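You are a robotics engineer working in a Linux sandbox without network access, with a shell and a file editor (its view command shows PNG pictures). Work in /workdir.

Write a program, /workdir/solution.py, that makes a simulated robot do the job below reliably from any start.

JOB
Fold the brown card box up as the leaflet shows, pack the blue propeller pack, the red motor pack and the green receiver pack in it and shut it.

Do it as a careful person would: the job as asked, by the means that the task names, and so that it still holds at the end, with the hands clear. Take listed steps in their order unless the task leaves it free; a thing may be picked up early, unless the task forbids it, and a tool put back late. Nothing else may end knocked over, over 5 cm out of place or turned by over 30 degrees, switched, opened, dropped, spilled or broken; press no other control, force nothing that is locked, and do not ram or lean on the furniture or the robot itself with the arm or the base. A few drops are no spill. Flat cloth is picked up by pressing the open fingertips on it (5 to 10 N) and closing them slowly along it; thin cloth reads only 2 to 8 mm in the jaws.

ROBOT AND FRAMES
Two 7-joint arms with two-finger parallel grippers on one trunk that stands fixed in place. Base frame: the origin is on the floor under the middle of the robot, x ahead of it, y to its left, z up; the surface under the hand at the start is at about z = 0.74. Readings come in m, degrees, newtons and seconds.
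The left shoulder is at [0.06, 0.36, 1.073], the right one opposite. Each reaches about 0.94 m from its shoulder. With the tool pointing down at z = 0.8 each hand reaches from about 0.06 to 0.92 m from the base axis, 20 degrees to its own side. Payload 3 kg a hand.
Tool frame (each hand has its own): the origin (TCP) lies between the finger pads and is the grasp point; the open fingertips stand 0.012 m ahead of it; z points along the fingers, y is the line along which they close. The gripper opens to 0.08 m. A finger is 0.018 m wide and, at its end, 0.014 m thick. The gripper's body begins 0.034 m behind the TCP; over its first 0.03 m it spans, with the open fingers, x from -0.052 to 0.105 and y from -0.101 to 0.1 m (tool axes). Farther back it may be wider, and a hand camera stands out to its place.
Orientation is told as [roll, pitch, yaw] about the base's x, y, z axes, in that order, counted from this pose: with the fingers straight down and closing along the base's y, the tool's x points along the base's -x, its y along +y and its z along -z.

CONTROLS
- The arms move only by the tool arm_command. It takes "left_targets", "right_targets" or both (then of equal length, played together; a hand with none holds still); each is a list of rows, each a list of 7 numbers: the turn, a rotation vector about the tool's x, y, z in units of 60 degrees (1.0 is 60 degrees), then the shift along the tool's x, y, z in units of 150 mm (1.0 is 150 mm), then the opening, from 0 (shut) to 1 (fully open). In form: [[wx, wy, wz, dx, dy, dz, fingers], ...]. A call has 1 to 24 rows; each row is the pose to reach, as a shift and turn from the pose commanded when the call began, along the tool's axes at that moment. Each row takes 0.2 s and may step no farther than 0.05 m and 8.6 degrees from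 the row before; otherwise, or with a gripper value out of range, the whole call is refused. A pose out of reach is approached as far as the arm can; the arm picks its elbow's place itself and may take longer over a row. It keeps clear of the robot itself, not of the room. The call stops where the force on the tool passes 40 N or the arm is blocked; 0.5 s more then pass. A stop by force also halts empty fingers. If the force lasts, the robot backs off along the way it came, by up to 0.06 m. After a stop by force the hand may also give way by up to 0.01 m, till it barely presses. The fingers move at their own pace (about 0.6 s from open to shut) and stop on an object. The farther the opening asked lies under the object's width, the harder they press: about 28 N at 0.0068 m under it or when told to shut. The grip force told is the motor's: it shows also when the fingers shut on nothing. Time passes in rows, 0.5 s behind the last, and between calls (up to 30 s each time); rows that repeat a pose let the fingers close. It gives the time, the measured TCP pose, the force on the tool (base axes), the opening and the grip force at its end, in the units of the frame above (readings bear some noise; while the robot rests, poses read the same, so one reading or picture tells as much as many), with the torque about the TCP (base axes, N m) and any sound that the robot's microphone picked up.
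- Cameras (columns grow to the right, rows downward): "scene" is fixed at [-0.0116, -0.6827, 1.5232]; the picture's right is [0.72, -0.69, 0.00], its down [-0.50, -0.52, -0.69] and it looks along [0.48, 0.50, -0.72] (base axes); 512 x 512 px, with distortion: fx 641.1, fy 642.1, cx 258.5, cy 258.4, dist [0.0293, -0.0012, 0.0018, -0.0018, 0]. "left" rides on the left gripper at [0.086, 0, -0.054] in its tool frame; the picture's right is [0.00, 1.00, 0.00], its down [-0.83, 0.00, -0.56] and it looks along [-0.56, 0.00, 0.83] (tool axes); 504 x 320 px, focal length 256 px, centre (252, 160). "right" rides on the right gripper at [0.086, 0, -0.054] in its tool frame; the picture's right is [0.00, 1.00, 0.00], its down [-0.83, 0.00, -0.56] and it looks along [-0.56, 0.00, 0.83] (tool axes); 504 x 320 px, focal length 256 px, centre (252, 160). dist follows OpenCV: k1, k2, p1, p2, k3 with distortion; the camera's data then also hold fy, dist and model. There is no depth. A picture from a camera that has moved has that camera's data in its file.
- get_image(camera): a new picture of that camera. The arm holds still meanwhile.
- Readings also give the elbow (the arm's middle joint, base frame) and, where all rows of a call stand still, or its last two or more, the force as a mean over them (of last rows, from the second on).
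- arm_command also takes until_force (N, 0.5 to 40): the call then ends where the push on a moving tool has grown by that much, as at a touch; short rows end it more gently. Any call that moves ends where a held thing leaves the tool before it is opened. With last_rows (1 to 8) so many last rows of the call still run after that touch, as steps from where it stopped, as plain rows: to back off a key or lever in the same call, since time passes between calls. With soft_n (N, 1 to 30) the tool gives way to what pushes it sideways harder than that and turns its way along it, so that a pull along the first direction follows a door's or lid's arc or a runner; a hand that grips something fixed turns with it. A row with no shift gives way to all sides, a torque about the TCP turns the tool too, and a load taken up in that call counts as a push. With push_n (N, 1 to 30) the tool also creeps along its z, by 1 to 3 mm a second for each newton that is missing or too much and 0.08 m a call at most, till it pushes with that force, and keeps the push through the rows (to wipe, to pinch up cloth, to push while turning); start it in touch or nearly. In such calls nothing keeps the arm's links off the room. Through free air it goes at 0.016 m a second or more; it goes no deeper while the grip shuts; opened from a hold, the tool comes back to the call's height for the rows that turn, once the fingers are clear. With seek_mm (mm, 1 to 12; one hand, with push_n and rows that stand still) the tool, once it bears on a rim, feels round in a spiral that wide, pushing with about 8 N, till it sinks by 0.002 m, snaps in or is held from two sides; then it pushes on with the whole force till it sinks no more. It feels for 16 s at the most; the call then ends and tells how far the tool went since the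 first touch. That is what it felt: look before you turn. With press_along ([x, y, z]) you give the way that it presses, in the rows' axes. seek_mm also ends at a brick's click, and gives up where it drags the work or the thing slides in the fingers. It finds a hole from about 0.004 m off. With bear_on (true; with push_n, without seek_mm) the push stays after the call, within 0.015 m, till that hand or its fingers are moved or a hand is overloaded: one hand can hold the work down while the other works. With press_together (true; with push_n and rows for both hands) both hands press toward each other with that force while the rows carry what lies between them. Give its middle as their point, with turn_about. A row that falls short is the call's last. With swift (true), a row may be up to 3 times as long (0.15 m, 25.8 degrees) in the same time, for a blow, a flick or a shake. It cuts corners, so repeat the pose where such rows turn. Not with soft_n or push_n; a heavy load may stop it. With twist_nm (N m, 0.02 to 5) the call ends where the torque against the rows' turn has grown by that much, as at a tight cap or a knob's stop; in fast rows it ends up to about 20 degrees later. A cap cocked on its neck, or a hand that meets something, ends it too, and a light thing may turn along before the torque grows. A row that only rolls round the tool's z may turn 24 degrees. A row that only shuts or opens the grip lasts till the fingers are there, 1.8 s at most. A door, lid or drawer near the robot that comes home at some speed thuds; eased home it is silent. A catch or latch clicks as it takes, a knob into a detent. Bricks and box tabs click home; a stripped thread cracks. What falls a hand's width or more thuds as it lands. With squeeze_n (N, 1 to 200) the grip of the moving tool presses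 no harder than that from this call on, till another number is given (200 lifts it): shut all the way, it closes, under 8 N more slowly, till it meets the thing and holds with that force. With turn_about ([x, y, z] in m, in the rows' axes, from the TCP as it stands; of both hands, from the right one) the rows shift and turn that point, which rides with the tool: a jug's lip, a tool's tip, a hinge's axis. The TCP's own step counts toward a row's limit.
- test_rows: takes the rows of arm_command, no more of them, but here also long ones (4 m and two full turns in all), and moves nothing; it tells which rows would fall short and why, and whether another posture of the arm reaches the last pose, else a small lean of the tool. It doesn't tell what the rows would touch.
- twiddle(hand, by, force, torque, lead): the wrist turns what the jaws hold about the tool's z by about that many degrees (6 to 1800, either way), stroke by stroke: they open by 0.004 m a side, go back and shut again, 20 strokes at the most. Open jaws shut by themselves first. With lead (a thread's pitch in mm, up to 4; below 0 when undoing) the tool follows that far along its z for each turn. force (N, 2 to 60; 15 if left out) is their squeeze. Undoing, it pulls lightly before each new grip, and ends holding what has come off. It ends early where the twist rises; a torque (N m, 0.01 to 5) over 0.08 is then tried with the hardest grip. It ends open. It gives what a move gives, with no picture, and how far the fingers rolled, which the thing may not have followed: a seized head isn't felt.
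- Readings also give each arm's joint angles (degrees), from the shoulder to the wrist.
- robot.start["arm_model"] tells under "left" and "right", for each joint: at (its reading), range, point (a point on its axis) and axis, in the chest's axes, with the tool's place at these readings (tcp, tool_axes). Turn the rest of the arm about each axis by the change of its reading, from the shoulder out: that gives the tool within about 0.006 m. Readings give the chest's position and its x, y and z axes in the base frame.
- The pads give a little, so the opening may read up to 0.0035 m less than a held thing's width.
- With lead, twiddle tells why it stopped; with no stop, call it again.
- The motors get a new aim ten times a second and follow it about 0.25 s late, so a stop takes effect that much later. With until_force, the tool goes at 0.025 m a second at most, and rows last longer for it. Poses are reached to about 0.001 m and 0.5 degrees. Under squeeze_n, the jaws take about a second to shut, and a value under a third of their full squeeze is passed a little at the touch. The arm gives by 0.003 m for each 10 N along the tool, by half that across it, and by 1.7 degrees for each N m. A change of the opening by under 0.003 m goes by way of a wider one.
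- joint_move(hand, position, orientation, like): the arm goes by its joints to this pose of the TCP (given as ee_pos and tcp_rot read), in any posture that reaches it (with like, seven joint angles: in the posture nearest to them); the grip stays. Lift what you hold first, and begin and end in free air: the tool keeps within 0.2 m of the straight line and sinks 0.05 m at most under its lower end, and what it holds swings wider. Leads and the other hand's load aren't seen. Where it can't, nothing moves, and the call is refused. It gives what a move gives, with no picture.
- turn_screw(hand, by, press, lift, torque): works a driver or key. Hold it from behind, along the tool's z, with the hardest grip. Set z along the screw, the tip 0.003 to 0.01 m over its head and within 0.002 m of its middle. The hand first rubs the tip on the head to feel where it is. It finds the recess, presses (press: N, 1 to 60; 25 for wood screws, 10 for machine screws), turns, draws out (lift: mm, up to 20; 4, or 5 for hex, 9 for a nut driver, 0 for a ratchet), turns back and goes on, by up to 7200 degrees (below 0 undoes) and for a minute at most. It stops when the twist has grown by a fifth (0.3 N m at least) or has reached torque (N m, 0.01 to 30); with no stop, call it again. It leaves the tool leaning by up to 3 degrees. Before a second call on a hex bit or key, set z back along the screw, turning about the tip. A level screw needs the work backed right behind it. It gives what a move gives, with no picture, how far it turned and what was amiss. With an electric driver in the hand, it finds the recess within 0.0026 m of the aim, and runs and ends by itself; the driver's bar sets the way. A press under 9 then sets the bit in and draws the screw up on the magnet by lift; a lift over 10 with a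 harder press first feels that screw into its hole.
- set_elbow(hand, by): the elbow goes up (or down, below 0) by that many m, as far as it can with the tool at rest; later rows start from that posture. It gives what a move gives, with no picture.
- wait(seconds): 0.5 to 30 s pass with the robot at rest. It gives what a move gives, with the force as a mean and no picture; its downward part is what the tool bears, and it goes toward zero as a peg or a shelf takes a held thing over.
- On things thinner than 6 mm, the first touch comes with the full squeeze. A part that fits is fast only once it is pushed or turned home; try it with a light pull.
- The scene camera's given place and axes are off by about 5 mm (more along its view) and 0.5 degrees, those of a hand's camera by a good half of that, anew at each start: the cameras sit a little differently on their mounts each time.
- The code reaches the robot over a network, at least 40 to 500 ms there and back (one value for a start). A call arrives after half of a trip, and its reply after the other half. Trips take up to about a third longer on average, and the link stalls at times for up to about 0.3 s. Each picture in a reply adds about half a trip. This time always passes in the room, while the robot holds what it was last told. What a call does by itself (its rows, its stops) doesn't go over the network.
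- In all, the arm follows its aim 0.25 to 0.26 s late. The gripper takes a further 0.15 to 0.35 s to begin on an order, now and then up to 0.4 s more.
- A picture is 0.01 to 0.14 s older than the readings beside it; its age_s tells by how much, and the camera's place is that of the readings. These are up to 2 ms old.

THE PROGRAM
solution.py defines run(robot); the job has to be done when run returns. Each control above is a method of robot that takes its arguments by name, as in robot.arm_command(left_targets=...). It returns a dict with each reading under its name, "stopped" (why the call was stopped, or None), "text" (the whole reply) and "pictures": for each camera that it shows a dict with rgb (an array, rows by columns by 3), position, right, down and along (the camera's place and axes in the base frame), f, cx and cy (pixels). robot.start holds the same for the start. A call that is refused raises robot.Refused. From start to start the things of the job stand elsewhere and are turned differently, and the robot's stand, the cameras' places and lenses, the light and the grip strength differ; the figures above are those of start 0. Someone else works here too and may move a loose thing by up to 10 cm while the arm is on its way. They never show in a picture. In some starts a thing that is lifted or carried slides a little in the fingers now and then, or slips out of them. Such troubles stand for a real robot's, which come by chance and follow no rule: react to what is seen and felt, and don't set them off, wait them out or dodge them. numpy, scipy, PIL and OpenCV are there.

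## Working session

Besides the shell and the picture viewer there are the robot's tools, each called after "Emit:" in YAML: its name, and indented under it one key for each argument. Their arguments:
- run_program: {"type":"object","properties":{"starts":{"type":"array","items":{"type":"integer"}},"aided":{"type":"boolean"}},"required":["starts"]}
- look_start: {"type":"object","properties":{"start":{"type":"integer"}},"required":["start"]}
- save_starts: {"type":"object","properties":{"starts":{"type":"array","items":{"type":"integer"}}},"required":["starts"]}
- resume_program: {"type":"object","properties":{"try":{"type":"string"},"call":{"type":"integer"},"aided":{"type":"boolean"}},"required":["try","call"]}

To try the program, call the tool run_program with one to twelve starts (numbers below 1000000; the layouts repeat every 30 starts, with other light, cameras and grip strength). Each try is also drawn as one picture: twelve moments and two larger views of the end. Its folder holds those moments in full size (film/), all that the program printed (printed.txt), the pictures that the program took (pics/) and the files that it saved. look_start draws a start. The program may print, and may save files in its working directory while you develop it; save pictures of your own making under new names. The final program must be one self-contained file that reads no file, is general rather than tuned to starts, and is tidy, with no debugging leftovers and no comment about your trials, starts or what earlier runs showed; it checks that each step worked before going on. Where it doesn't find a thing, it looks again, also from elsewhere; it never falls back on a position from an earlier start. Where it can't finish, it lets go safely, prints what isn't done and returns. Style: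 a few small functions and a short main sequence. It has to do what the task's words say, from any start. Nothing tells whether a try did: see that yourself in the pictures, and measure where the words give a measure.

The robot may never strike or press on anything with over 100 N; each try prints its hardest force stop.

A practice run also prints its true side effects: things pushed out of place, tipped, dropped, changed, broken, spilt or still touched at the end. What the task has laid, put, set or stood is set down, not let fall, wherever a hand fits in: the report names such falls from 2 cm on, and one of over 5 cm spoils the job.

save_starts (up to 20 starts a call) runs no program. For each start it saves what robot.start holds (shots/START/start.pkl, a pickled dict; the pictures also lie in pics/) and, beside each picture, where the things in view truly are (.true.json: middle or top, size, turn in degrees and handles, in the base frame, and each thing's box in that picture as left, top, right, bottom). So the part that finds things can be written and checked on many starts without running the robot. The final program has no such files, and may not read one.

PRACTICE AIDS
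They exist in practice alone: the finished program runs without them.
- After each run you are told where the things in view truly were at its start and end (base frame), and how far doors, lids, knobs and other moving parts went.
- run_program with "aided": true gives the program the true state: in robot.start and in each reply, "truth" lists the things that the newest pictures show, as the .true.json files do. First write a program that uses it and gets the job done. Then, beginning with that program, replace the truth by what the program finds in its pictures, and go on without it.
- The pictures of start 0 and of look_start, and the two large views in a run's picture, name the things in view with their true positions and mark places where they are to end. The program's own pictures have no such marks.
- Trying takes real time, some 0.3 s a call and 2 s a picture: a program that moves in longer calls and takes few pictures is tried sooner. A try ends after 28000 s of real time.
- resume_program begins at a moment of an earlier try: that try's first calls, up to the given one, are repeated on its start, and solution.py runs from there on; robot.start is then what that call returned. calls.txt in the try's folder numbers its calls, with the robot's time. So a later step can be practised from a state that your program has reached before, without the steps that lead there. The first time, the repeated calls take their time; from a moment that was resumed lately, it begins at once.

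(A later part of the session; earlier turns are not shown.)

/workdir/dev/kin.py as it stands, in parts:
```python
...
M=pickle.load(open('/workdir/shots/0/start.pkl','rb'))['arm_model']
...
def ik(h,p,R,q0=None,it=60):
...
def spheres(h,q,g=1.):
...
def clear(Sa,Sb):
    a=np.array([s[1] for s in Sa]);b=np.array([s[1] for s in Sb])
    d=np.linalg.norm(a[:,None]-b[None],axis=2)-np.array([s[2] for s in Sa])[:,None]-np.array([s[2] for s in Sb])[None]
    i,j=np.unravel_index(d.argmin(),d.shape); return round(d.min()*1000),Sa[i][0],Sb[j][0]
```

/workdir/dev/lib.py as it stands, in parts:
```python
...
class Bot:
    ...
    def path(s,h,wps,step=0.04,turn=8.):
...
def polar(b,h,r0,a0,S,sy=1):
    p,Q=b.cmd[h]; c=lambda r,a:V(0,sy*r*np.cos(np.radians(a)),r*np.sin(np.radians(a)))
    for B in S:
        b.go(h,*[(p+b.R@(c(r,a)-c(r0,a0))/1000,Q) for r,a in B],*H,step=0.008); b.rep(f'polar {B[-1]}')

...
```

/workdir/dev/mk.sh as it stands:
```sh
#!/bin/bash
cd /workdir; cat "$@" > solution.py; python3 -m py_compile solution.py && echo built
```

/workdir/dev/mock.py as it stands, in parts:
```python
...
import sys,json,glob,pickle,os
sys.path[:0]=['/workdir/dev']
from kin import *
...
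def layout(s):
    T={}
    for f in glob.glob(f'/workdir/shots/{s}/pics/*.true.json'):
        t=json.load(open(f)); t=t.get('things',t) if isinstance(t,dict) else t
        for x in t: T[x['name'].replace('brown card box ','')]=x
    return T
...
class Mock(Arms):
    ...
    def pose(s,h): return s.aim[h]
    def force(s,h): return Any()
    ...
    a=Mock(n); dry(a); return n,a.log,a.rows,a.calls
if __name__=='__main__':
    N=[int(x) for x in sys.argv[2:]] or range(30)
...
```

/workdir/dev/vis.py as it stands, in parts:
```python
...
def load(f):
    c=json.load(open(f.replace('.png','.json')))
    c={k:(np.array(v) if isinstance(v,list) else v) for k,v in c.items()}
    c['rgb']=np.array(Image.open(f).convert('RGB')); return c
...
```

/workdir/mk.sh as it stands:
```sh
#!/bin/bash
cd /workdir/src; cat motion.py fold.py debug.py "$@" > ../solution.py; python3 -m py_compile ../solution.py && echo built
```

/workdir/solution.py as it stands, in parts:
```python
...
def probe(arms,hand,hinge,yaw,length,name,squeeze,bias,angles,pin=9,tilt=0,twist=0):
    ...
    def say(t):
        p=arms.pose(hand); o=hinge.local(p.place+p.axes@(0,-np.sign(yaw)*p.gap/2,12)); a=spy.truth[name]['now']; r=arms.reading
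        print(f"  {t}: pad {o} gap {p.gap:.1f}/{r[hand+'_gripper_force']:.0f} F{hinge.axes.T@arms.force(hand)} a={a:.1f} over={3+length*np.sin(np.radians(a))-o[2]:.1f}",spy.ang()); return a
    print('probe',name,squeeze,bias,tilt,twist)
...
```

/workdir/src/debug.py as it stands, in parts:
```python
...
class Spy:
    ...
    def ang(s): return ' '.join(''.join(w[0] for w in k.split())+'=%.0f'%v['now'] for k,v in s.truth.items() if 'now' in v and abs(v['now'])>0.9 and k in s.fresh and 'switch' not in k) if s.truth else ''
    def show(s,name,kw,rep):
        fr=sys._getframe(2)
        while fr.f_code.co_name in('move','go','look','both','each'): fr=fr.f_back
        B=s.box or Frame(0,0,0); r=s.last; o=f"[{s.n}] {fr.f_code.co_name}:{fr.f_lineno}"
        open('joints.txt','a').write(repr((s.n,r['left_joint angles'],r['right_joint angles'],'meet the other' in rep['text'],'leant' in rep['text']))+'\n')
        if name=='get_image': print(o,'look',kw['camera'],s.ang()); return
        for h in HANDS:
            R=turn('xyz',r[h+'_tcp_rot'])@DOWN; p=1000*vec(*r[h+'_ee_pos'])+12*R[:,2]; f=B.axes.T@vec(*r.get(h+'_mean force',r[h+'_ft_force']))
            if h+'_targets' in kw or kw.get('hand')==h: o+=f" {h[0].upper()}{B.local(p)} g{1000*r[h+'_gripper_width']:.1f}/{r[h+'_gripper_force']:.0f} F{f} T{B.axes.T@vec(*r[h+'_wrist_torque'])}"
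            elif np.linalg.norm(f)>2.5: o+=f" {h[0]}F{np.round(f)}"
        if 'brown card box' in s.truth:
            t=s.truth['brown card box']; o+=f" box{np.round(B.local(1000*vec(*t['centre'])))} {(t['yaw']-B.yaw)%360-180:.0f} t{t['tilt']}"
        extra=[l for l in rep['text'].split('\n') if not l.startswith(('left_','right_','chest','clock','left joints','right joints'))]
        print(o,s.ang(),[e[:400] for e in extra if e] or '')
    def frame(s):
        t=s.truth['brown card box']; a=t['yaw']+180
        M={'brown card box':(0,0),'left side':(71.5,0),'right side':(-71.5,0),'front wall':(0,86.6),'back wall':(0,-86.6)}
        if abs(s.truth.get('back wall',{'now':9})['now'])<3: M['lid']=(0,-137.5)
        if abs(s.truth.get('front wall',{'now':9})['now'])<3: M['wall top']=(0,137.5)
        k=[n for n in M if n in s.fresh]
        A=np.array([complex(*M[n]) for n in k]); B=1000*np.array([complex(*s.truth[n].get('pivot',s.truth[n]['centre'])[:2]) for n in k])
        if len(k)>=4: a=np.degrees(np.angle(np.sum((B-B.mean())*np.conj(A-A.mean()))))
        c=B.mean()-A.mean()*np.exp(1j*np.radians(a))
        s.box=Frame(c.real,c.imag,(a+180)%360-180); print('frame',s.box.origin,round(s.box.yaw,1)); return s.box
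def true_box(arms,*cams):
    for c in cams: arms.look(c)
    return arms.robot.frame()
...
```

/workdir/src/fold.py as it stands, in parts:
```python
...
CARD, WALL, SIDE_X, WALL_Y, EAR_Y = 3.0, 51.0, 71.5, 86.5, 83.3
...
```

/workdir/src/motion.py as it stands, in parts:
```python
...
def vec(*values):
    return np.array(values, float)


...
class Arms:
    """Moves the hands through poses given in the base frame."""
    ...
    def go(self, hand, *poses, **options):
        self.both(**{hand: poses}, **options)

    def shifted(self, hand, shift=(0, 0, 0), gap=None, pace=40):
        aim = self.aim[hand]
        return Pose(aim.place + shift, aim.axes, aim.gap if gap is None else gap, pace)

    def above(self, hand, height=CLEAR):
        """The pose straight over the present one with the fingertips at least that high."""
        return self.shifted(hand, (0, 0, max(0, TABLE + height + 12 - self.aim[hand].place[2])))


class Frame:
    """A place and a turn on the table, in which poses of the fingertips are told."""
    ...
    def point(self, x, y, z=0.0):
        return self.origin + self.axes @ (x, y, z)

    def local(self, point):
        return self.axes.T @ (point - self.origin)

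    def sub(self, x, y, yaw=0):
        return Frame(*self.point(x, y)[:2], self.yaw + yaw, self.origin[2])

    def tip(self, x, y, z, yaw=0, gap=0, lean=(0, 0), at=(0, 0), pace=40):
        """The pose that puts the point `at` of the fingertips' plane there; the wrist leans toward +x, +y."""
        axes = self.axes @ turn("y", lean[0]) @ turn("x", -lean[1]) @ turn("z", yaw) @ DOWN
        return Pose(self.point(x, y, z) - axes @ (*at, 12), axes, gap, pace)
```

```bash
cd /workdir; cat dev/kin.py; sed -n '/^def crack/,/^def crease/p' runs/051_start5/solution.py
```

```text
import numpy as np, pickle
from scipy.spatial.transform import Rotation as Rot
M=pickle.load(open('/workdir/shots/0/start.pkl','rb'))['arm_model']
CH=np.array([0,0,1.073])
def fk(h,q):
    m=M[h]; R=np.eye(3); t=np.zeros(3); P=[];A=[]
    for i in range(7):
        p=R@np.array(m['point'][i])+t; a=R@np.array(m['axis'][i]); a/=np.linalg.norm(a); P.append(p+CH);A.append(a)
        Q=Rot.from_rotvec(a*np.radians(q[i]-m['at'][i])).as_matrix(); R=Q@R; t=Q@(t-p)+p
    return R@np.array(m['tcp'])+t+CH, R@np.array(m['tool_axes']).T, np.array(P), np.array(A)
def ik(h,p,R,q0=None,it=60):
    m=M[h]; q=np.array(m['at'] if q0 is None else q0,float); lo,hi=np.array(m['range']).T
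    for _ in range(it):
        x,Q,P,A=fk(h,q)
        e=np.r_[p-x,0.3*Rot.from_matrix(R@Q.T).as_rotvec()]
        J=np.vstack([np.cross(A,x-P).T,0.3*A.T]); Ji=J.T@np.linalg.inv(J@J.T+1e-4*np.eye(6))
        n=np.zeros(7); n[2]=-np.radians(q[2]-10)*0.2; n[4]=-np.radians(q[4])*0.1
        d=Ji@e+(np.eye(7)-Ji@J)@n; d*=min(1,0.3/max(abs(d).max(),1e-9))
        q=np.clip(q+np.degrees(d),lo,hi)
        if np.linalg.norm(e)<2e-4 and abs(d).max()<2e-3: break
    return q,np.linalg.norm(e)
def spheres(h,q,g=1.):
    x,R,P,A=fk(h,q); S=[]
    def add(n,pts,r): S.extend((n,p,r) for p in pts)
    L=lambda a,b,n: np.linspace(a,b,n)
    T=lambda *v: x+R@np.array(v)/1000
    for z in(-46,-70,-90):
        for xx in(-18,18): add('hand',L(T(xx,-90,z),T(xx,90,z),9),0.013)
    add('cam',[T(86,0,-56)],0.02); add('cam',L(T(30,0,-90),T(80,0,-62),4),0.008)
    add('plug',[T(-38,0,-95),T(-38,0,-70)],0.017)
    for s in(-1,1):
        add('finger',L(T(0,s*(7+40*g),4),T(0,s*(16+40*g),-30),4),0.009)
    add('l7',L(T(0,0,-115),T(0,0,-255),6),0.046); add('l7',[T(0,-60,-128),T(0,60,-128)],0.028)
    W=P[5]; a=A[5]*(-1 if h=='left' else 1)
    add('l6',L(W,T(0,0,-207),3),0.05); add('l6',L(W,W+a*0.08,3),0.05)
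    E=P[3]; u=(W-E)/np.linalg.norm(W-E); u=A[4]*np.sign(A[4]@u)
    add('l5',L(W+a*0.095,W+a*0.07-u*0.16,5),0.04); add('l5',L(W-u*0.17,W-u*0.36,5),0.06)
    add('elbow',L(E-A[3]*0.06,E+A[3]*0.06,3),0.06)
    return S
def clear(Sa,Sb):
    a=np.array([s[1] for s in Sa]);b=np.array([s[1] for s in Sb])
    d=np.linalg.norm(a[:,None]-b[None],axis=2)-np.array([s[2] for s in Sa])[:,None]-np.array([s[2] for s in Sb])[None]
    i,j=np.unravel_index(d.argmin(),d.shape); return round(d.min()*1000),Sa[i][0],Sb[j][0]
def crack(arms, hand, hinge, yaw, length):
    """Starts a fold: one finger pins the card by the crease while the other squeezes and lifts the free edge.

    Tells the hinge's frame as the jaws felt it.
    """
    def jaws(x, z, lean, pace=40, gap=72):
        return hinge.tip(x, 0, z, yaw, gap, (lean, 0), (0, -np.sign(yaw) * gap / 2), pace)

    arms.go(hand, arms.above(hand), *[jaws(length + 7, z, 4, pace) for z, pace in ((CLEAR, 40), (20, 40), (3, 9), (-1, 1.2))],
            jaws(length - 3, -1, 4, 1), rest=1)
    arms.go(hand, jaws(length - 3, -9, 2, 1.5), rest=1)
    arms.go(hand, arms.shifted(hand, gap=0), rest=3, squeeze_n=14)
    felt = arms.pose(hand)
    hinge = hinge.sub(hinge.local(felt.place + 12 * felt.axes[:, 2])[0] + felt.gap / 2 - length, 0)
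    arc, heel = [], vec(length - felt.gap - 14, CARD)
    for angle in (8, 19, 31, 42):
        edge = polar(length, angle) + (0, 0.5)
        chord = edge - heel
        lean = -np.degrees(np.arctan2(chord[1], chord[0]))
        arc.append(jaws(edge[0] - 3, edge[1] - 9, lean, gap=np.linalg.norm(chord) - 14))
    eased = arc[-1]._replace(gap=arc[-1].gap + 3)
    arms.go(hand, *[pose._replace(gap=0) for pose in arc], eased, eased, eased)
    arms.go(hand, arms.shifted(hand, hinge.axes @ (3, 0, 12), pace=6))
    return hinge


def crease(arms, hand, hinge, yaw, length, angle):
```

```bash
cd /workdir; cat > src/t2.py <<'EOF'
def heal(arms,hand):
    p=arms.pose(hand); a=arms.aim[hand]; e=p.place-a.place; r=np.degrees(Rotation.from_matrix(p.axes@a.axes.T).as_rotvec())
    print('  drift',e,r)
    if np.linalg.norm(e)>2.5 or np.linalg.norm(r)>1.5: arms.aim[hand]=p._replace(gap=a.gap)
def probe(arms,hand,hinge,yaw,length,name,squeeze,bias,angles,pin=9,twist=0,gap0=72):
    spy=arms.robot; spy.quiet=True; s=np.sign(yaw); c=np.cos(np.radians(twist)); w=9*abs(np.sin(np.radians(twist)))
    def corner(gap): return (0 if not twist else -9*np.sign(twist)*s*-1, -s*gap/2)
    def jaws(x, z, lean, pace=40, gap=gap0):
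        return hinge.tip(x, 0, z, yaw+twist, gap, (lean, 0), corner(gap), pace)
    def pad():
        p=arms.pose(hand); return hinge.local(p.place+p.axes@(*corner(p.gap),12))
    def say(t):
        p=arms.pose(hand); o=pad(); a=spy.truth[name]['now']; r=arms.reading
        extra=[l[:150] for l in r['text'].split('\n') if l and not l.startswith(('left_','right_','chest','clock','left joints','right joints'))]
        print(f"  {t}: pad {o} gap {p.gap:.1f}/{r[hand+'_gripper_force']:.0f} F{hinge.axes.T@arms.force(hand)} a={a:.1f} over={3+length*np.sin(np.radians(a))-o[2]:.1f}",spy.ang(),extra or ''); return a
    print('probe',name,squeeze,bias,twist)
    arms.go(hand, arms.above(hand), jaws(length+7,40,4),squeeze_n=200); heal(arms,hand)
    arms.go(hand, *[jaws(length + 7, z, 4, pace) for z, pace in ((20, 40), (3, 9), (-1, 1.2))], jaws(length - 3, -1, 4, 1), rest=1); say('in')
    arms.go(hand, jaws(length - 3, -pin, 2.5, 1.5), rest=1); say('pin')
    arms.go(hand, arms.shifted(hand, gap=0), rest=3, squeeze_n=squeeze); say('squeeze')
    felt = arms.pose(hand)
    hinge = hinge.sub(pad()[0] - length, 0)
    heel=vec(length - (felt.gap + 14)*c, CARD); top=0
    for angle in angles:
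        edge = polar(length, angle) + (0, 0.5); chord = edge - heel
        lean = -np.degrees(np.arctan2(chord[1], chord[0])); p=jaws(edge[0] - bias, edge[1] - pin, lean, gap=np.linalg.norm(chord)/c - 14)
        arms.go(hand,p._replace(gap=0),rest=1); a=say(angle)
        if a<top-2 or arms.pose(hand).gap<felt.gap-15: break
        top=a
    arms.go(hand,p._replace(gap=p.gap+3),rest=2); say('ease'); arms.go(hand,arms.shifted(hand,hinge.axes@(3,0,12),pace=5),arms.shifted(hand,hinge.axes@(3,0,50))); a=say('off'); heal(arms,hand); spy.quiet=False
    return a>5
def run(robot):
    arms=Arms(Spy(robot)); box=true_box(arms,'scene','left')
    arms.aim['right']=box.tip(0,-125,3+3.3-9,90,80,(0,-22))
    A=(3,6,9,12,15,18,22,28,35,42)
    for y,kw in ((20,dict(squeeze=7,bias=2)),(118,dict(squeeze=10,bias=2)),(20,dict(squeeze=4,bias=1.5))):
        if probe(arms,'left',box.sub(SIDE_X,y),-90,WALL-1.5*(y>90),'left side',angles=A,**kw): break
        box=true_box(arms,'left')
EOF
./mk.sh t2.py
```

```text
built
```

Emit:
resume_program:
  try: "050_start5"
  call: 11
  aided: true

```text
start 5: the program ran to its end; ended at 89 s after 30 calls; force stops 0; side effects: spares box back is still touched; picture: runs/054_start5/film.png
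truly, at the start (base frame, m): brown card box middle [0.473, -0.14, 0.741], turned 179.0 degrees; blue propeller pack middle [0.391, 0.129, 0.749], turned -26.0 degrees; brown card box inside top [0.473, -0.141, 0.743], turned 179.0 degrees; red motor pack middle [0.551, 0.09, 0.75], turned -56.0 degrees; green receiver pack middle [0.579, 0.172, 0.748], turned -29.0 degrees; box leaflet middle [0.699, -0.17, 0.873], turned -90.0 degrees; brown card box left side middle [0.57, -0.14, 0.741], turned to -0.0 degrees (shut 90.0, open 0.0); brown card box left back ear middle [0.569, -0.252, 0.741], turned to 0.0 degrees (shut 90.0, open 0.0); brown card box back wall middle [0.472, -0.252, 0.741], turned to -0.0 degrees (shut 90.0, open 0.0); brown card box left front ear middle [0.571, -0.028, 0.741], turned to -0.0 degrees (shut 90.0, open 0.0); brown card box left lid wing middle [0.558, -0.363, 0.741], turned to 0.0 degrees (shut 90.0, open 0.0); brown card box front wall middle [0.474, -0.027, 0.741], turned to -0.0 degrees (shut 90.0, open 0.0); brown card box lid middle [0.471, -0.359, 0.741], turned to 0.0 degrees (shut 90.0, open 0.0); brown card box right side middle [0.376, -0.139, 0.741], turned to -0.0 degrees (shut 90.0, open 0.0); brown card box right back ear middle [0.375, -0.25, 0.741], turned to 0.0 degrees (shut 90.0, open 0.0); brown card box wall top middle [0.474, 0.002, 0.741], turned to -0.0 degrees (shut 90.0, open 0.0)
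truly, at the end (base frame, m): brown card box middle [0.416, -0.137, 0.741], turned 180.0 degrees; blue propeller pack middle [0.391, 0.129, 0.749], turned -26.0 degrees; brown card box inside top [0.416, -0.139, 0.743], turned 180.0 degrees; red motor pack middle [0.551, 0.09, 0.75], turned -56.0 degrees; green receiver pack middle [0.579, 0.172, 0.748], turned -29.0 degrees; brown card box back wall middle [0.416, -0.25, 0.741], turned to -0.1 degrees (shut 90.0, open 0.0); brown card box left front ear middle [0.513, -0.025, 0.746], turned to 3.1 degrees (shut 90.0, open 0.0); brown card box lid middle [0.415, -0.357, 0.743], turned to 1.0 degrees (shut 90.0, open 0.0); brown card box left back ear middle [0.513, -0.249, 0.745], turned to 0.0 degrees (shut 90.0, open 0.0); brown card box right back ear middle [0.319, -0.249, 0.742], turned to 0.0 degrees (shut 90.0, open 0.0); brown card box front wall middle [0.416, -0.025, 0.742], turned to -0.0 degrees (shut 90.0, open 0.0); brown card box wall top middle [0.416, 0.004, 0.742], turned to 0.5 degrees (shut 90.0, open 0.0); brown card box inner wall middle [0.416, 0.032, 0.742], turned to 0.1 degrees (shut 90.0, open 0.0); brown card box left lid wing middle [0.502, -0.36, 0.743], turned to 0.0 degrees (shut 90.0, open 0.0); brown card box right lid wing middle [0.329, -0.36, 0.743], turned to 0.0 degrees (shut 90.0, open 0.0); brown card box left side middle [0.513, -0.138, 0.745], turned to 7.0 degrees (shut 90.0, open 0.0)
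truly, parts that move: brown card box left side turns from 90 (shut) to 0 (open) degrees: -0 at the start, -0 to 24.7 on the way, 7 at the end; brown card box left back ear turns from 90 (shut) to 0 (open) degrees: 0 at the start, 0 to 0 on the way, 0 at the end; brown card box back wall turns from 90 (shut) to 0 (open) degrees: -0 at the start, -0.1 to -0 on the way, -0.1 at the end; brown card box left front ear turns from 90 (shut) to 0 (open) degrees: -0 at the start, -0 to 18.5 on the way, 3.1 at the end; brown card box left lid wing turns from 90 (shut) to 0 (open) degrees: 0 at the start, 0 to 0 on the way, 0 at the end; brown card box front wall turns from 90 (shut) to 0 (open) degrees: -0 at the start, -0.1 to 0.4 on the way, -0 at the end; brown card box lid turns from 90 (shut) to 0 (open) degrees: 0 at the start, 0 to 1 on the way, 1 at the end; brown card box right side turns from 90 (shut) to 0 (open) degrees: -0 at the start, -0 to -0 on the way, 0 at the end
[1] true_box:326 look scene 
[2] true_box:326 look left 
frame [ 415.6 -136.6  740. ] -0.2
probe left side 7 2 0
  drift [-0.6  0.2  0.3] [-0.  -0.5 -0.1]
  in: pad [50.8  0.2  1.1] gap 72.4/3 F[5.5 0.  2. ] a=0.0 over=1.9  
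  pin: pad [50.6  0.1  0.7] gap 71.6/1 F[-0.1  4.2 18. ] a=0.0 over=2.3  
  squeeze: pad [50.6  0.   0.7] gap 70.5/6 F[ 1.6  4.5 17.2] a=0.0 over=2.3  
  3: pad [51.1  0.   2.7] gap 70.4/6 F[ 2.2  2.2 15.1] a=2.2 over=2.2 ls=2 
  6: pad [50.9  0.1  4.4] gap 70.4/6 F[ 3.2  3.5 16.1] a=4.3 over=2.4 ls=4 
  9: pad [50.7  0.1  6.7] gap 70.2/5 F[ 3.   1.4 15.2] a=6.7 over=2.3 ls=7 
  12: pad [50.6  0.1  9.2] gap 70.2/5 F[ 3.4  1.6 14.3] a=9.1 over=1.9 ls=9 
  15: pad [36.  -1.3  9.6] gap 53.6/3 F[-7.4  2.3 14.1] a=0.1 over=-6.5  
  ease: pad [45.5 -2.2 11.3] gap 71.8/0 F[2.  0.4 1.8] a=0.2 over=-8.1  
  off: pad [52.8  0.  55.6] gap 72.7/0 F[ 0.2 -0.3  0.6] a=0.2 over=-52.4  
  drift [ 0.9 -0.   0.6] [-0.3 -0.2  0.1]
[14] true_box:326 look left 
frame [ 416.7 -137.4  740. ] -0.4
probe left side 10 2 0
  drift [ 0.3 -1.2 -0.2] [-0.1 -0.5  0.1]
  in: pad [49.7  0.   1. ] gap 73.0/2 F[ 3.6 -0.1  4.5] a=0.2 over=2.2  
  pin: pad [49.7  0.   0.7] gap 72.0/0 F[-1.4  6.1 20.6] a=0.2 over=2.5  
  squeeze: pad [48.6 -0.3  0.7] gap 68.5/8 F[-1.2  6.1 22.1] a=0.2 over=2.4  
  3: pad [49.4 -0.6  1.9] gap 68.5/8 F[-0.8  5.5 18.4] a=0.8 over=1.8 lfe=1 
  6: pad [49.7 -0.8  4.1] gap 68.6/7 F[ 1.1  2.4 17.8] a=2.9 over=1.4 lfe=2 ls=3 
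  9: pad [49.2 -0.8  6.4] gap 68.2/6 F[ 0.9  4.8 18.6] a=3.8 over=-0.1 lfe=4 ls=4 
  12: pad [48.8 -0.9  9.1] gap 68.1/6 F[ 2.1  2.6 18.9] a=4.9 over=-1.9 lfe=6 ls=5 
  15: pad [48.8 -1.  11. ] gap 68.0/10 F[ 2.6  2.  17.1] a=5.9 over=-2.9 lfe=8 ls=6 
  18: pad [48.2 -1.  13.1] gap 67.8/9 F[ 3.6  1.4 16.1] a=8.5 over=-2.8 lfe=8 ls=8 
  22: pad [47.4 -1.1 16.5] gap 67.6/8 F[ 3.1  1.8 15.7] a=10.9 over=-4.2 lfe=10 ls=11 
  28: pad [45.7 -1.3 21.7] gap 66.8/6 F[ 5.  -1.4 16.3] a=14.3 over=-6.5 lfe=14 ls=14 
  35: pad [43.  -1.5 27.6] gap 65.9/8 F[ 8.  -1.  17.6] a=19.1 over=-8.4 lfe=17 ls=19 
  42: pad [39.7 -1.3 32.5] gap 64.8/9 F[ 5.   1.7 20.1] a=24.7 over=-8.8 lfe=18 ls=25 
  ease: pad [39.8 -1.  33.6] gap 64.9/0 F[ 2.  -0.1  1.7] a=7.0 over=-24.5 l=1 lfe=3 ls=7 
  off: pad [39.   0.5 75.4] gap 65.9/0 F[ 0.4  0.  -0.9] a=7.0 over=-66.4 l=1 lfe=3 ls=7 
  drift [-0.4  0.5 -0.2] [-0.1 -0.4 -0. ]
```

```bash
cd /workdir; for d in 048 049 050 052; do echo == $d; cut -c1-190 runs/${d}_*/printed.txt | grep -v "^ *File\|^Trace" | sed -n '1,60p' | grep -i "crack\|probe\|pad" | head -24; done
```

```text
== 048
[12] crack:176 L[94.4 39.9  1.8] g71 F[-2.   5.1 13.3] rF[-3.  2. 28.] box[-0. -0.  1.] 0 t0  
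[13] crack:177 L[95.4 38.   2.1] g52 F[-0.3  2.8 13.1] rF[-3.  2. 28.] box[-0. -0.  1.] 0 t0 l=1 
[14] crack:186 L[94.4 38.   4.9] g50 F[ 2.9 -0.2  8.4] rF[-5.  2. 29.] box[-0. -0.  1.] 0 t0 l=1 
[15] crack:186 L[93.5 37.8  9. ] g50 F[2.8 0.6 9.2] rF[-6.  2. 29.] box[-0. -0.  1.] 0 t0 l=1 
[16] crack:186 L[91.7 38.2 15.5] g50 F[ 5.8 -0.3  8.3] rF[-6.  1. 29.] box[-0. -0.  1.] 0 t0 l=1 
[17] crack:186 L[88.3 38.3 21.1] g49 F[ 7.2 -1.8 10.6] rF[-6.  2. 29.] box[-0. -0.  1.] 0 t0 l=1 
[25] crack:176 L[-93.4  39.1   1.3] g70 F[-4.7  5.8 16.5] rF[-4.  2. 29.] box[-0. -0.  1.] 0 t0 l=1 
[26] crack:177 L[-93.2  38.9   2.3] g54 F[-0.5 -0.5 -0.2] rF[ 1. -0.  3.] box[ 4. -1.  1.] -1 t0  ['stops so far: 1, the hardest at 40 N', 'stopped in row 2 (left hand): the force on the too
    hinge = crack(arms, hand, hinge, yaw, length)
== 049
[12] crack:176 L[94.5 40.   3.3] g56.3/2 F[5.9 0.3 2.6] T[ 0.  -0.2 -0. ] rF[-4.  2. 28.] box[ 1. -0.  1.] 0 t0  
[13] crack:178 L[94.7 39.9  2. ] g55.5/1 F[ 2.8  1.9 15.8] T[ 0.1 -0.1 -0.1] rF[-3.  2. 27.] box[ 1. -0.  1.] 0 t0  
[14] crack:179 L[95.  39.8  2. ] g54.9/8 F[ 2.6  2.8 14.8] T[-0.   0.1  0. ] rF[-3.  2. 27.] box[ 1. -0.  1.] 0 t0  
[15] crack:189 L[94.9 39.5  2.9] g54.8/7 F[-3.6  5.9 15.7] T[ 0.1  0.5 -0. ] rF[-3.  2. 27.] box[ 1. -0.  1.] 0 t0 ls=2 
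[16] crack:189 L[95.  39.5  4.2] g54.6/10 F[ 0.8  3.3 12.3] T[ 0.1  0.5 -0. ] rF[-3.  2. 27.] box[ 1. -0.  1.] 0 t0 ls=5 
[17] crack:189 L[89.8 38.2  6.3] g33.3/2 F[-5.4  2.1 12. ] T[ 0.   0.3 -0.1] rF[-2.  2. 27.] box[ 2. -1.  1.] -1 t0  
[18] crack:189 L[91.4 40.2  8.6] g0.2/5 F[-2.4 -0.6  3. ] T[ 0.  -0.1  0. ] rF[-1.  2. 26.] box[ 3. -1.  1.] -1 t0  
[19] crack:189 L[87.5 40.9 15.7] g0.2/4 F[0.1 0.2 0. ] T[ 0.  0. -0.] rF[-1.  2. 27.] box[ 3. -1.  1.] -1 t0  
[27] crack:176 L[-96.3  39.6   2. ] g56.9/5 F[-9.   0.7  0.9] T[-0.   0.2  0. ] rF[-1.  2. 26.] box[ 3. -1.  1.] -1 t0  
[28] crack:178 L[-96.1  39.7   1.4] g56.9/5 F[-13.4   6.5  16.5] T[ 0.1 -0.2  0.1] rF[ 0.  1. 25.] box[ 3. -1.  1.] -1 t0  
[29] crack:179 L[-96.1  39.6   1.4] g56.8/10 F[-13.7   7.3  15.4] T[ 0.1 -0.4  0.1] rF[ 0.  1. 26.] box[ 3. -1.  1.] -1 t0  
[30] crack:189 L[-94.4  38.5   2.7] g50.1/7 F[ 0.5  3.9 12.9] T[ 0.1 -0.4  0.1] rF[-1.  1. 26.] box[ 3. -1.  1.] -1 t0  
[31] crack:189 L[-93.1  38.1   4.6] g45.7/0 F[ 2.1  1.  11.5] T[-0.  0. -0.] rF[-1.  1. 27.] box[ 3. -1.  2.] -1 t0  ['stops so far: 1, the hardest at 40 N', 'stopped in row 3 (left hand): t
    hinge = crack(arms, hand, hinge, yaw, length)
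== 050
[12] crack:176 L[86.2 39.7  3.4] g72.2/2 F[5.3 0.3 2.9] T[-0.  -0.2 -0. ] rF[-5.  1. 29.] box[-0. -0.  2.] 0 t0  
[13] crack:178 L[86.4 39.6  1.8] g71.9/1 F[ 0.1  4.9 17.5] T[0.1 0.1 0.1] rF[-5.  1. 30.] box[-0. -0.  1.] 0 t0 l=1 
[14] crack:179 L[88.9 39.4  1.6] g66.2/12 F[ 6.6  2.8 16.1] T[0.1 0.2 0.2] rF[-4.  1. 29.] box[-0. -0.  1.] 0 t0 l=1 
[15] crack:189 L[88.7 39.4  4.4] g65.5/13 F[ 5.1  4.  15.5] T[-0.   0.6  0.2] rF[-4.  2. 29.] box[-0. -0.  1.] 0 t0 ls=6 l=1 
[16] crack:189 L[88.4 39.3  7. ] g65.4/12 F[ 5.9  2.2 14. ] T[0.1 0.7 0.2] rF[-4.  2. 29.] box[-0. -0.  1.] 0 t0 ls=11 l=1 
[17] crack:189 L[79.6 37.5  7.3] g19.4/4 F[-5.  -1.   4.7] T[ 0.1 -0.   0. ] rF[ 1.  3. 25.] box[ 3. -0.  1.] -1 t0  
[18] crack:189 L[81.5 40.4  8.8] g0.1/0 F[0.4 0.1 0.6] T[ 0. -0.  0.] rF[-0.  2. 29.] box[ 3. -1.  1.] -1 t0  
[19] crack:189 L[78.7 40.4 13.3] g0.1/0 F[-0.1 -0.   0. ] T[-0.  0.  0.] rF[-1.  2. 29.] box[ 3. -1.  1.] -1 t0  
[27] crack:176 L[-83.7  39.6   2.4] g72.1/0 F[ 0.5 -0.2  0. ] T[-0. -0. -0.] rF[-0.  1. 29.] box[ 3. -1.  1.] -1 t0 l=1 
[28] crack:178 L[-83.2  39.    0.5] g71.7/0 F[-3.5  4.  17.1] T[ 0.1 -0.7  0.2] rF[ 0.  2. 27.] box[ 3. -1.  1.] -1 t0 l=1 
[29] crack:179 L[-82.9  38.9   0.5] g71.3/11 F[-3.   3.3 18. ] T[ 0.1 -0.6  0.1] rF[ 0.  2. 28.] box[ 3. -1.  1.] -1 t0 l=1 
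[30] crack:189 L[-82.4  38.8   3.9] g70.5/12 F[-10.8   6.   17.4] T[ 0.1 -0.6  0. ] rF[ 0.  2. 27.] box[ 3. -1.  1.] -1 t0 l=1 rs=7 
[31] crack:189 L[-82.2  38.8   6.4] g70.3/13 F[-10.1   3.   15. ] T[ 0.1 -0.7  0.1] rF[ 1.  2. 27.] box[ 3. -1.  1.] -1 t0 l=1 rs=13 
[32] crack:189 L[-81.4  39.    9.8] g69.6/13 F[-9.6  2.7 16.1] T[ 0.1 -0.7  0.2] rF[ 0.  0. 27.] box[ 4. -1.  1.] -1 t0 l=1 rs=20 
[33] crack:189 L[-79.2  38.9  15.2] g67.6/12 F[-9.7  6.1 18.3] T[ 0.  -0.5  0.1] rF[ 0.  2. 28.] box[ 4. -1.  1.] -1 t0 l=1 rs=31 
[34] crack:189 L[-76.   38.9  20.4] g64.8/13 F[-9.5  7.  23. ] T[ 0.  -0.3 -0.1] rF[ 1.  1. 27.] box[ 4. -1.  1.] -1 t0 l=1 rs=43 
    arms.go(hand, arms.shifted(hand, hinge.axes @ (3, 0, 11), 80), pad(length + 4, 22, 8), pad(length + 4, 7, 8))
== 052
[9] crack:185 L[-137.4    1.1   85.3] g0.0/26 F[0.2 0.5 0.3] T[0. 0. 0.] R[138.8  -1.   90.6] g0.1/26 F[ 0.1  0.3 -0.7] T[0. 0. 0.] box[-0.  0.  2.] 0 t0  
[10] crack:186 L[-131.2   -0.8   -4.3] g0.0/27 F[-0.2  0.3  0. ] T[ 0. -0.  0.] R[131.8  -0.2   0.3] g0.1/26 F[ 1.1 -1.2  2.7] T[-0. -0.  0.] box[-0.  0.  2.] 0 t0  
[11] crack:194 L[-130.4    0.2   -5.1] g0.0/26 F[-2.9  0.7  0.1] T[-0.  0. -0.] R[130.8  -0.2   0.5] g0.1/27 F[4.2 0.5 1.5] T[-0. -0.  0.] box[-0.  0.  2.] 0 t0  
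[12] crack:194 L[-131.3   -1.8   -5.2] g0.0/26 F[-10.3   0.4   0.5] T[-0.   0.1  0. ] R[129.8  -1.1   0.4] g0.1/26 F[11.  -0.3 -1. ] T[ 0.  -0.1  0. ] box[-1. -1.  2.] 0 t0  
[13] crack:194 L[-131.3   -1.2   -5.4] g0.0/26 F[-12.4  -0.4   0. ] T[-0.   0.1  0.1] R[129.8  -0.6   0.4] g0.1/27 F[12.9 -0.2 -1. ] T[-0.  -0.1  0. ] box[-1. -1.  2.] 0 t0  
[14] crack:194 L[-130.9   -1.1   -5.4] g0.0/27 F[-13.3   0.4   1.8] T[ 0.   0.1 -0. ] R[130.2  -0.7   0.6] g0.1/26 F[13.6 -0.  -0.4] T[ 0.  -0.1  0. ] box[-1. -1.  2.] 0 t0  
[15] crack:196 L[-111.6   -0.3   30.7] g0.0/26 F[-4.3 -0.6 -0.8] T[ 0.  0. -0.] R[110.   -0.4  33.9] g0.1/26 F[ 3.8  0.3 -0.9] T[ 0. -0.  0.] box[-16.  -4.  69.] 1 t16 ls=-4 bw=-2 rs=-84 
[16] crack:197 L[-139.8   -0.2   85.3] g0.0/26 F[0.5 0.4 0.7] T[0. 0. 0.] R[138.2  -0.2  89.1] g0.1/26 F[ 1.2 -0.8  0.2] T[0. 0. 0.] box[-0. -2. 18.] -1 t7 fw=-1 rs=-38 
```

```bash
cd /workdir; cat > src/t2.py <<'EOF'
def heal(arms,hand):
    p=arms.pose(hand); a=arms.aim[hand]; e=p.place-a.place; r=np.degrees(Rotation.from_matrix(p.axes@a.axes.T).as_rotvec())
    print('  drift',e,r)
    if np.linalg.norm(e)>2.5 or np.linalg.norm(r)>1.5: arms.aim[hand]=p._replace(gap=a.gap)
def probe(arms,hand,hinge,yaw,length,name,squeeze,bias,steps,pin=9,gap0=72):
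    spy=arms.robot; spy.quiet=True; s=np.sign(yaw); t0=steps[0][1]
    # corner A lies on the hinge frame's +y side
    def corner(gap,k=1): return (-9*s*k, -s*gap/2)
    def jaws(x, z, lean, pace=40, gap=gap0, tilt=t0):
        return hinge.tip(x, 9, z, yaw, gap, (lean, tilt), corner(gap), pace)
    def pad(k=1):
        p=arms.pose(hand); return hinge.local(p.place+p.axes@(*corner(p.gap,k),12))
    def say(t):
        p=arms.pose(hand); o=pad(); a=spy.truth[name]['now']; r=arms.reading; e=3+length*np.sin(np.radians(a))
        extra=[l[:150] for l in r['text'].split('\n') if l and not l.startswith(('left_','right_','chest','clock','left joints','right joints'))]
        print(f"  {t}: pad {o} gap {p.gap:.1f}/{r[hand+'_gripper_force']:.0f} F{hinge.axes.T@arms.force(hand)} a={a:.1f} over={e-o[2]:.1f} {e-pad(-1)[2]:.1f}",spy.ang(),extra or ''); return a
    print('probe',name,squeeze,bias)
    arms.go(hand, arms.above(hand), jaws(length+7,40,4),squeeze_n=200); heal(arms,hand)
    arms.go(hand, *[jaws(length + 7, z, 4, pace) for z, pace in ((20, 40), (3, 9), (-1, 1.2))], jaws(length - 3, -1, 4, 1), rest=1); say('in')
    arms.go(hand, jaws(length - 3, -pin, 2.5, 1.5), rest=1); say('pin')
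    arms.go(hand, arms.shifted(hand, gap=0), rest=3, squeeze_n=squeeze); say('squeeze')
    felt = arms.pose(hand)
    hinge = hinge.sub(pad()[0] - length, 0); top=0
    for angle,tilt in steps[1:]:
        heel=vec(length - (felt.gap + 14), CARD+18*np.sin(np.radians(max(0,-tilt))))
        edge = polar(length, angle) + (0, 0.5); chord = edge - heel
        lean = -np.degrees(np.arctan2(chord[1], chord[0])); p=jaws(edge[0] - bias, edge[1] - pin, lean, gap=np.linalg.norm(chord) - 14,tilt=tilt)
        arms.go(hand,p._replace(gap=0),rest=1); a=say((angle,tilt))
        if a<top-2.5 or arms.pose(hand).gap<felt.gap-15: break
        top=a
    arms.go(hand,p._replace(gap=p.gap+3),rest=2); say('ease'); arms.go(hand,arms.shifted(hand,hinge.axes@(3,0,12),pace=5),arms.shifted(hand,hinge.axes@(3,0,50))); a=say('off'); heal(arms,hand); spy.quiet=False
    return a>5
def run(robot):
    arms=Arms(Spy(robot)); box=true_box(arms,'scene','left')
    arms.aim['right']=box.tip(0,-125,3+3.3-9,90,80,(0,-22))
    def S(a,b): return [(0,a),(3,a),(6,a),(7,(a+b)/2),(8,b)]+[(x,b) for x in (11,15,20,28,35,45)]
    for y,kw in ((20,dict(squeeze=11,bias=2,steps=S(12,-12))),(20,dict(squeeze=11,bias=2,steps=S(0,-15))),(20,dict(squeeze=11,bias=2,steps=S(15,15)))):
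        if probe(arms,'left',box.sub(SIDE_X,y),-90,WALL,'left side',**kw): break
        box=true_box(arms,'left')
EOF
./mk.sh t2.py; python3 - <<'EOF'
import sys
exec(open('/workdir/src/motion.py').read())
f=Frame(0,0,0)
for yaw in(-90,90):
    s=np.sign(yaw)
    p=f.tip(51,9,0,yaw,72,(0,12),(-9*s,-s*36))
    print(yaw,[np.round(f.local(p.place+p.axes@(-9*s*k,-s*36,12)),1) for k in(1,-1)],np.round(f.local(p.place),1))
EOF
```

```text
built
-90 [array([51.,  9.,  0.]), array([51. , -8.6,  3.7])] [15.   2.7 13.6]
90 [array([51.,  9.,  0.]), array([51. , -8.6,  3.7])] [15.   2.7 13.6]
```

Emit:
resume_program:
  try: "050_start5"
  call: 11
  aided: true

```text
start 5: the program crashed; ended at 72 s after 20 calls; force stops 0; side effects: spares box is still touched; spares box back is still touched; spares box left side is still touched; picture: runs/055_start5/film.png
truly, at the start (base frame, m): brown card box middle [0.473, -0.14, 0.741], turned 179.0 degrees; blue propeller pack middle [0.391, 0.129, 0.749], turned -26.0 degrees; brown card box inside top [0.473, -0.141, 0.743], turned 179.0 degrees; red motor pack middle [0.551, 0.09, 0.75], turned -56.0 degrees; green receiver pack middle [0.579, 0.172, 0.748], turned -29.0 degrees; box leaflet middle [0.699, -0.17, 0.873], turned -90.0 degrees; brown card box left side middle [0.57, -0.14, 0.741], turned to -0.0 degrees (shut 90.0, open 0.0); brown card box left back ear middle [0.569, -0.252, 0.741], turned to 0.0 degrees (shut 90.0, open 0.0); brown card box back wall middle [0.472, -0.252, 0.741], turned to -0.0 degrees (shut 90.0, open 0.0); brown card box left front ear middle [0.571, -0.028, 0.741], turned to -0.0 degrees (shut 90.0, open 0.0); brown card box left lid wing middle [0.558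, -0.363, 0.741], turned to 0.0 degrees (shut 90.0, open 0.0); brown card box front wall middle [0.474, -0.027, 0.741], turned to -0.0 degrees (shut 90.0, open 0.0); brown card box lid middle [0.471, -0.359, 0.741], turned to 0.0 degrees (shut 90.0, open 0.0); brown card box right side middle [0.376, -0.139, 0.741], turned to -0.0 degrees (shut 90.0, open 0.0); brown card box right back ear middle [0.375, -0.25, 0.741], turned to 0.0 degrees (shut 90.0, open 0.0); brown card box wall top middle [0.474, 0.002, 0.741], turned to -0.0 degrees (shut 90.0, open 0.0)
truly, at the end (base frame, m): brown card box middle [0.416, -0.137, 0.741], turned 180.0 degrees; blue propeller pack middle [0.391, 0.129, 0.749], turned -26.0 degrees; brown card box inside top [0.416, -0.139, 0.743], turned 180.0 degrees; red motor pack middle [0.551, 0.09, 0.75], turned -56.0 degrees; green receiver pack middle [0.579, 0.172, 0.748], turned -29.0 degrees; brown card box back wall middle [0.416, -0.25, 0.741], turned to -0.1 degrees (shut 90.0, open 0.0); brown card box left side middle [0.513, -0.138, 0.743], turned to 3.4 degrees (shut 90.0, open 0.0); brown card box lid middle [0.415, -0.357, 0.743], turned to 1.0 degrees (shut 90.0, open 0.0); brown card box left front ear middle [0.514, -0.025, 0.743], turned to 0.1 degrees (shut 90.0, open 0.0); brown card box left back ear middle [0.513, -0.25, 0.743], turned to 0.0 degrees (shut 90.0, open 0.0); brown card box right back ear middle [0.319, -0.249, 0.742], turned to 0.0 degrees (shut 90.0, open 0.0); brown card box left lid wing middle [0.502, -0.36, 0.743], turned to 0.0 degrees (shut 90.0, open 0.0); brown card box right lid wing middle [0.328, -0.359, 0.743], turned to 0.0 degrees (shut 90.0, open 0.0); brown card box front wall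 middle [0.417, -0.025, 0.742], turned to 0.1 degrees (shut 90.0, open 0.0); brown card box wall top middle [0.417, 0.004, 0.742], turned to -0.0 degrees (shut 90.0, open 0.0); brown card box right side middle [0.319, -0.137, 0.742], turned to 0.0 degrees (shut 90.0, open 0.0)
truly, parts that move: brown card box left side turns from 90 (shut) to 0 (open) degrees: -0 at the start, -0 to 4.6 on the way, 3.4 at the end; brown card box left back ear turns from 90 (shut) to 0 (open) degrees: 0 at the start, 0 to 0 on the way, 0 at the end; brown card box back wall turns from 90 (shut) to 0 (open) degrees: -0 at the start, -0.1 to -0 on the way, -0.1 at the end; brown card box left front ear turns from 90 (shut) to 0 (open) degrees: -0 at the start, -0 to 0.1 on the way, 0.1 at the end; brown card box left lid wing turns from 90 (shut) to 0 (open) degrees: 0 at the start, 0 to 0 on the way, 0 at the end; brown card box front wall turns from 90 (shut) to 0 (open) degrees: -0 at the start, -0 to 0.1 on the way, 0.1 at the end; brown card box lid turns from 90 (shut) to 0 (open) degrees: 0 at the start, 0 to 1 on the way, 1 at the end; brown card box right side turns from 90 (shut) to 0 (open) degrees: -0 at the start, -0 to -0 on the way, 0 at the end
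[1] true_box:326 look scene 
[2] true_box:326 look left 
frame [ 415.6 -136.6  740. ] -0.2
probe left side 11 2
  drift [ 0.2 -0.2  0.1] [-0.2 -0.1  0. ]
  in: pad [50.9  9.   1. ] gap 72.2/2 F[4.4 1.9 3.2] a=0.0 over=2.0 -1.8  
  pin: pad [50.7  8.9  0.6] gap 71.6/2 F[-0.3  3.6 17.7] a=0.0 over=2.4 -1.4  
  squeeze: pad [50.6  8.8  0.5] gap 67.7/9 F[ 4.3  1.5 15.6] a=0.1 over=2.6 -1.3  
  (3, 12): pad [50.9  8.8  2.4] gap 67.6/8 F[ 2.3  2.3 16.6] a=2.1 over=2.5 -1.3 ls=2 
  (6, 12): pad [50.8  8.9  4.7] gap 67.4/9 F[ 2.6  2.9 15.1] a=4.6 over=2.4 -1.5 ls=5 
  (7, 0.0): pad [39.1  7.9  4.9] gap 55.1/3 F[-7.5  3.9 18. ] a=1.0 over=-1.0 -1.0 l=1 ls=1 
  ease: pad [45.8  6.6  5.7] gap 69.7/0 F[0.5 0.2 0.9] a=1.0 over=-1.8 -1.8 ls=1 
  off: pad [53.1 10.2 49.2] gap 69.8/0 F[ 0.2  0.  -0.4] a=1.0 over=-45.3 -45.4 ls=1 
  drift [0.3 1.2 1.3] [-0.3 -0.2  0.1]
[12] true_box:326 look left ls=1
frame [ 416.4 -137.4  740. ] -0.3
probe left side 11 2
  drift [-0.9  0.6  2.1] [-0.2 -0.2  0.2]
  in: pad [50.9  9.5  1.3] gap 72.9/2 F[ 6.4 -0.6  2.6] a=1.0 over=2.6 2.5 l=1 ls=1 
  pin: pad [50.8  9.4  0.5] gap 71.8/0 F[-0.   4.9 16.8] a=0.5 over=3.0 2.9 l=1 
  squeeze: pad [50.4  9.3  0.8] gap 67.8/10 F[ 4.3  1.8 15.9] a=0.5 over=2.7 2.6 l=1 
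  (3, 0): pad [51.2  9.2  2.4] gap 68.0/9 F[ 1.9  2.5 15.8] a=2.3 over=2.7 2.6 l=1 ls=2 
  (6, 0): pad [51.1  9.   4.4] gap 67.9/9 F[ 1.3  2.8 15.4] a=4.6 over=2.7 2.5 l=1 ls=5 
  (7, -7.5): pad [51.   8.9  5.5] gap 67.7/9 F[ 1.8  2.8 15.9] a=3.5 over=0.6 2.9 l=1 ls=4 
Traceback (most recent call last):
  File "solution.py", line 384, in run
    if probe(arms,'left',box.sub(SIDE_X,y),-90,WALL,'left side',**kw): break
       ~~~~~^^^^^^^^^^^^^^^^^^^^^^^^^^^^^^^^^^^^^^^^^^^^^^^^^^^^^^^^^
  File "solution.py", line 374, in probe
    arms.go(hand,p._replace(gap=0),rest=1); a=say((angle,tilt))
    ~~~~~~~^^^^^^^^^^^^^^^^^^^^^^^^^^^^^^^
  File "solution.py", line 92, in go
    self.both(**{hand: poses}, **options)
    ~~~~~~~~~^^^^^^^^^^^^^^^^^^^^^^^^^^^^
  File "solution.py", line 89, in both
    raise Trouble(f"a move was stopped: {why}")
<run_path>.Trouble: a move was stopped: out of reach
```

```bash
cd /workdir; cat > dev/lay.py <<'EOF'
import sys,json,glob,pickle
sys.path[:0]=['/workdir/dev']
from kin import *
exec(open('/workdir/src/motion.py').read())
def layout(s):
    T={}
    for f in glob.glob(f'/workdir/shots/{s}/pics/*.true.json'):
        t=json.load(open(f)); t=t.get('things',t) if isinstance(t,dict) else t
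        for x in t: T[x['name'].replace('brown card box ','')]=x
    return T
def goal(T,gapx=188):
    foot=1000*T['box leaflet']['centre'][0]-96.5; out=[]
    for n,(l,w) in (('blue propeller pack',(84,34)),('red motor pack',(44,40)),('green receiver pack',(58,34))):
        if n in T:
            p=T[n]; f=Frame(*1000*vec(*p['centre'][:2]),p['yaw']); out+=[f.point(i*l/2,j*w/2) for i in(-1,0,1) for j in(-1,0,1)]
    C=np.array(out); C=C[np.abs(C[:,0]-(foot-gapx))<110]
    return Frame(foot-gapx,min(1000*T['brown card box']['centre'][1],C[:,1].min()-232),0),foot,1000*T['box leaflet']['centre'][1],C[:,1].min()
L=[layout(s) for s in range(30)]
def check(poses,foot,ly):
    S={};o={}
    for h,p in poses.items():
        q,e=ik(h,p.place/1000,p.axes); S[h]=spheres(h,q,p.gap/80); lo,hi=np.array(M[h]['range']).T; mg=np.minimum(q-lo,hi-q); mg[3]=min(mg[3],(q[3]-25)/2)
        o['j'+h[0]]=round(mg.min() if e<0.002 else -1000*e)
        C=np.array([x[1] for x in S[h]]); r=np.array([x[2] for x in S[h]])
        d=np.maximum((foot/1000-C[:,0])*0.866+(C[:,2]-0.74)*0.5,np.maximum(np.abs(C[:,1]-ly/1000)-0.21,C[:,2]-1.005))-r
        o['leaf']=min(o.get('leaf',999),round(1000*d.min()))
    if len(S)>1: c=clear(S['left'],S['right']); o['arms']=c[0]; o['who']=c[1]+'-'+c[2]
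    return o
def worst(make,N=range(30),gapx=188):
    R=[]
    for n in N:
        b,foot,ly,_=goal(L[n],gapx); R.append((n,check(make(b),foot,ly)))
    s=''
    for k in R[0][1]:
        if k=='who': continue
        n,o=min(R,key=lambda r:r[1][k]); s+=f" {k} {o[k]}@{n}"+(':'+o['who'] if k=='arms' else '')
    return s
if __name__=='__main__':
    for n,T in enumerate(L):
        b,foot,ly,py=goal(T); t=T['brown card box']
        print(n,'start',np.round(1000*vec(*t['centre'][:2])),round(t['yaw']%360-180),'foot-x',round(foot-1000*t['centre'][0]),'goal',b.origin[:2].round(),'leaf y',round(ly-b.origin[1]),'pack y',round(py-b.origin[1]))
EOF
export OMP_NUM_THREADS=1; python3 dev/lay.py
```

```text
0 start [ 480. -162.] 2 foot-x 122 goal [ 414. -162.] leaf y -8 pack y 281
1 start [ 411. -218.] -9 foot-x 192 goal [ 414. -264.] leaf y 44 pack y 232
2 start [430.   3.] -24 foot-x 172 goal [414. -35.] leaf y -35 pack y 232
3 start [ 489. -171.] -24 foot-x 164 goal [ 464. -193.] leaf y 30 pack y 232
4 start [ 468. -169.] 12 foot-x 184 goal [ 464. -171.] leaf y -49 pack y 232
5 start [ 473. -140.] -1 foot-x 130 goal [ 414. -140.] leaf y -30 pack y 235
6 start [482. -15.] -18 foot-x 170 goal [464. -78.] leaf y -42 pack y 232
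7 start [ 358. -147.] 11 foot-x 188 goal [ 358. -200.] leaf y -32 pack y 232
8 start [ 467. -104.] 5 foot-x 136 goal [ 414. -104.] leaf y -16 pack y 239
9 start [ 502. -188.] 3 foot-x 150 goal [ 464. -198.] leaf y -72 pack y 232
10 start [ 391. -208.] 6 foot-x 148 goal [ 350. -208.] leaf y 7 pack y 279
11 start [471. -12.] -7 foot-x 182 goal [464. -22.] leaf y -48 pack y 232
12 start [ 364. -151.] 13 foot-x 188 goal [ 364. -165.] leaf y -55 pack y 232
13 start [ 396. -158.] -7 foot-x 156 goal [ 364. -167.] leaf y -53 pack y 232
14 start [ 474. -212.] -4 foot-x 178 goal [ 464. -212.] leaf y -8 pack y 268
15 start [ 385. -247.] -7 foot-x 168 goal [ 364. -279.] leaf y 9 pack y 232
16 start [ 412. -127.] 0 foot-x 142 goal [ 366. -127.] leaf y 29 pack y 244
17 start [ 516. -153.] 4 foot-x 136 goal [ 464. -153.] leaf y -17 pack y 233
18 start [ 354. -115.] 7 foot-x 198 goal [ 364. -117.] leaf y -53 pack y 232
19 start [ 511. -103.] 14 foot-x 192 goal [ 514. -142.] leaf y 22 pack y 232
20 start [521. -66.] -3 foot-x 132 goal [464. -66.] leaf y -54 pack y 241
21 start [545. -87.] 7 foot-x 158 goal [ 514. -110.] leaf y -60 pack y 232
22 start [ 466. -149.] 14 foot-x 188 goal [ 466. -154.] leaf y -94 pack y 232
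23 start [401. -66.] 6 foot-x 152 goal [364. -79.] leaf y -41 pack y 232
24 start [ 500. -171.] -19 foot-x 152 goal [ 464. -207.] leaf y -13 pack y 232
25 start [ 498. -179.] -13 foot-x 154 goal [ 464. -198.] leaf y -22 pack y 232
26 start [ 440. -206.] -15 foot-x 162 goal [ 414. -206.] leaf y -14 pack y 289
27 start [ 471. -251.] 2 foot-x 132 goal [ 414. -263.] leaf y -7 pack y 232
28 start [ 460. -112.] -6 foot-x 194 goal [ 466. -164.] leaf y 8 pack y 232
29 start [ 458. -207.] 6 foot-x 146 goal [ 416. -225.] leaf y -12 pack y 232
```

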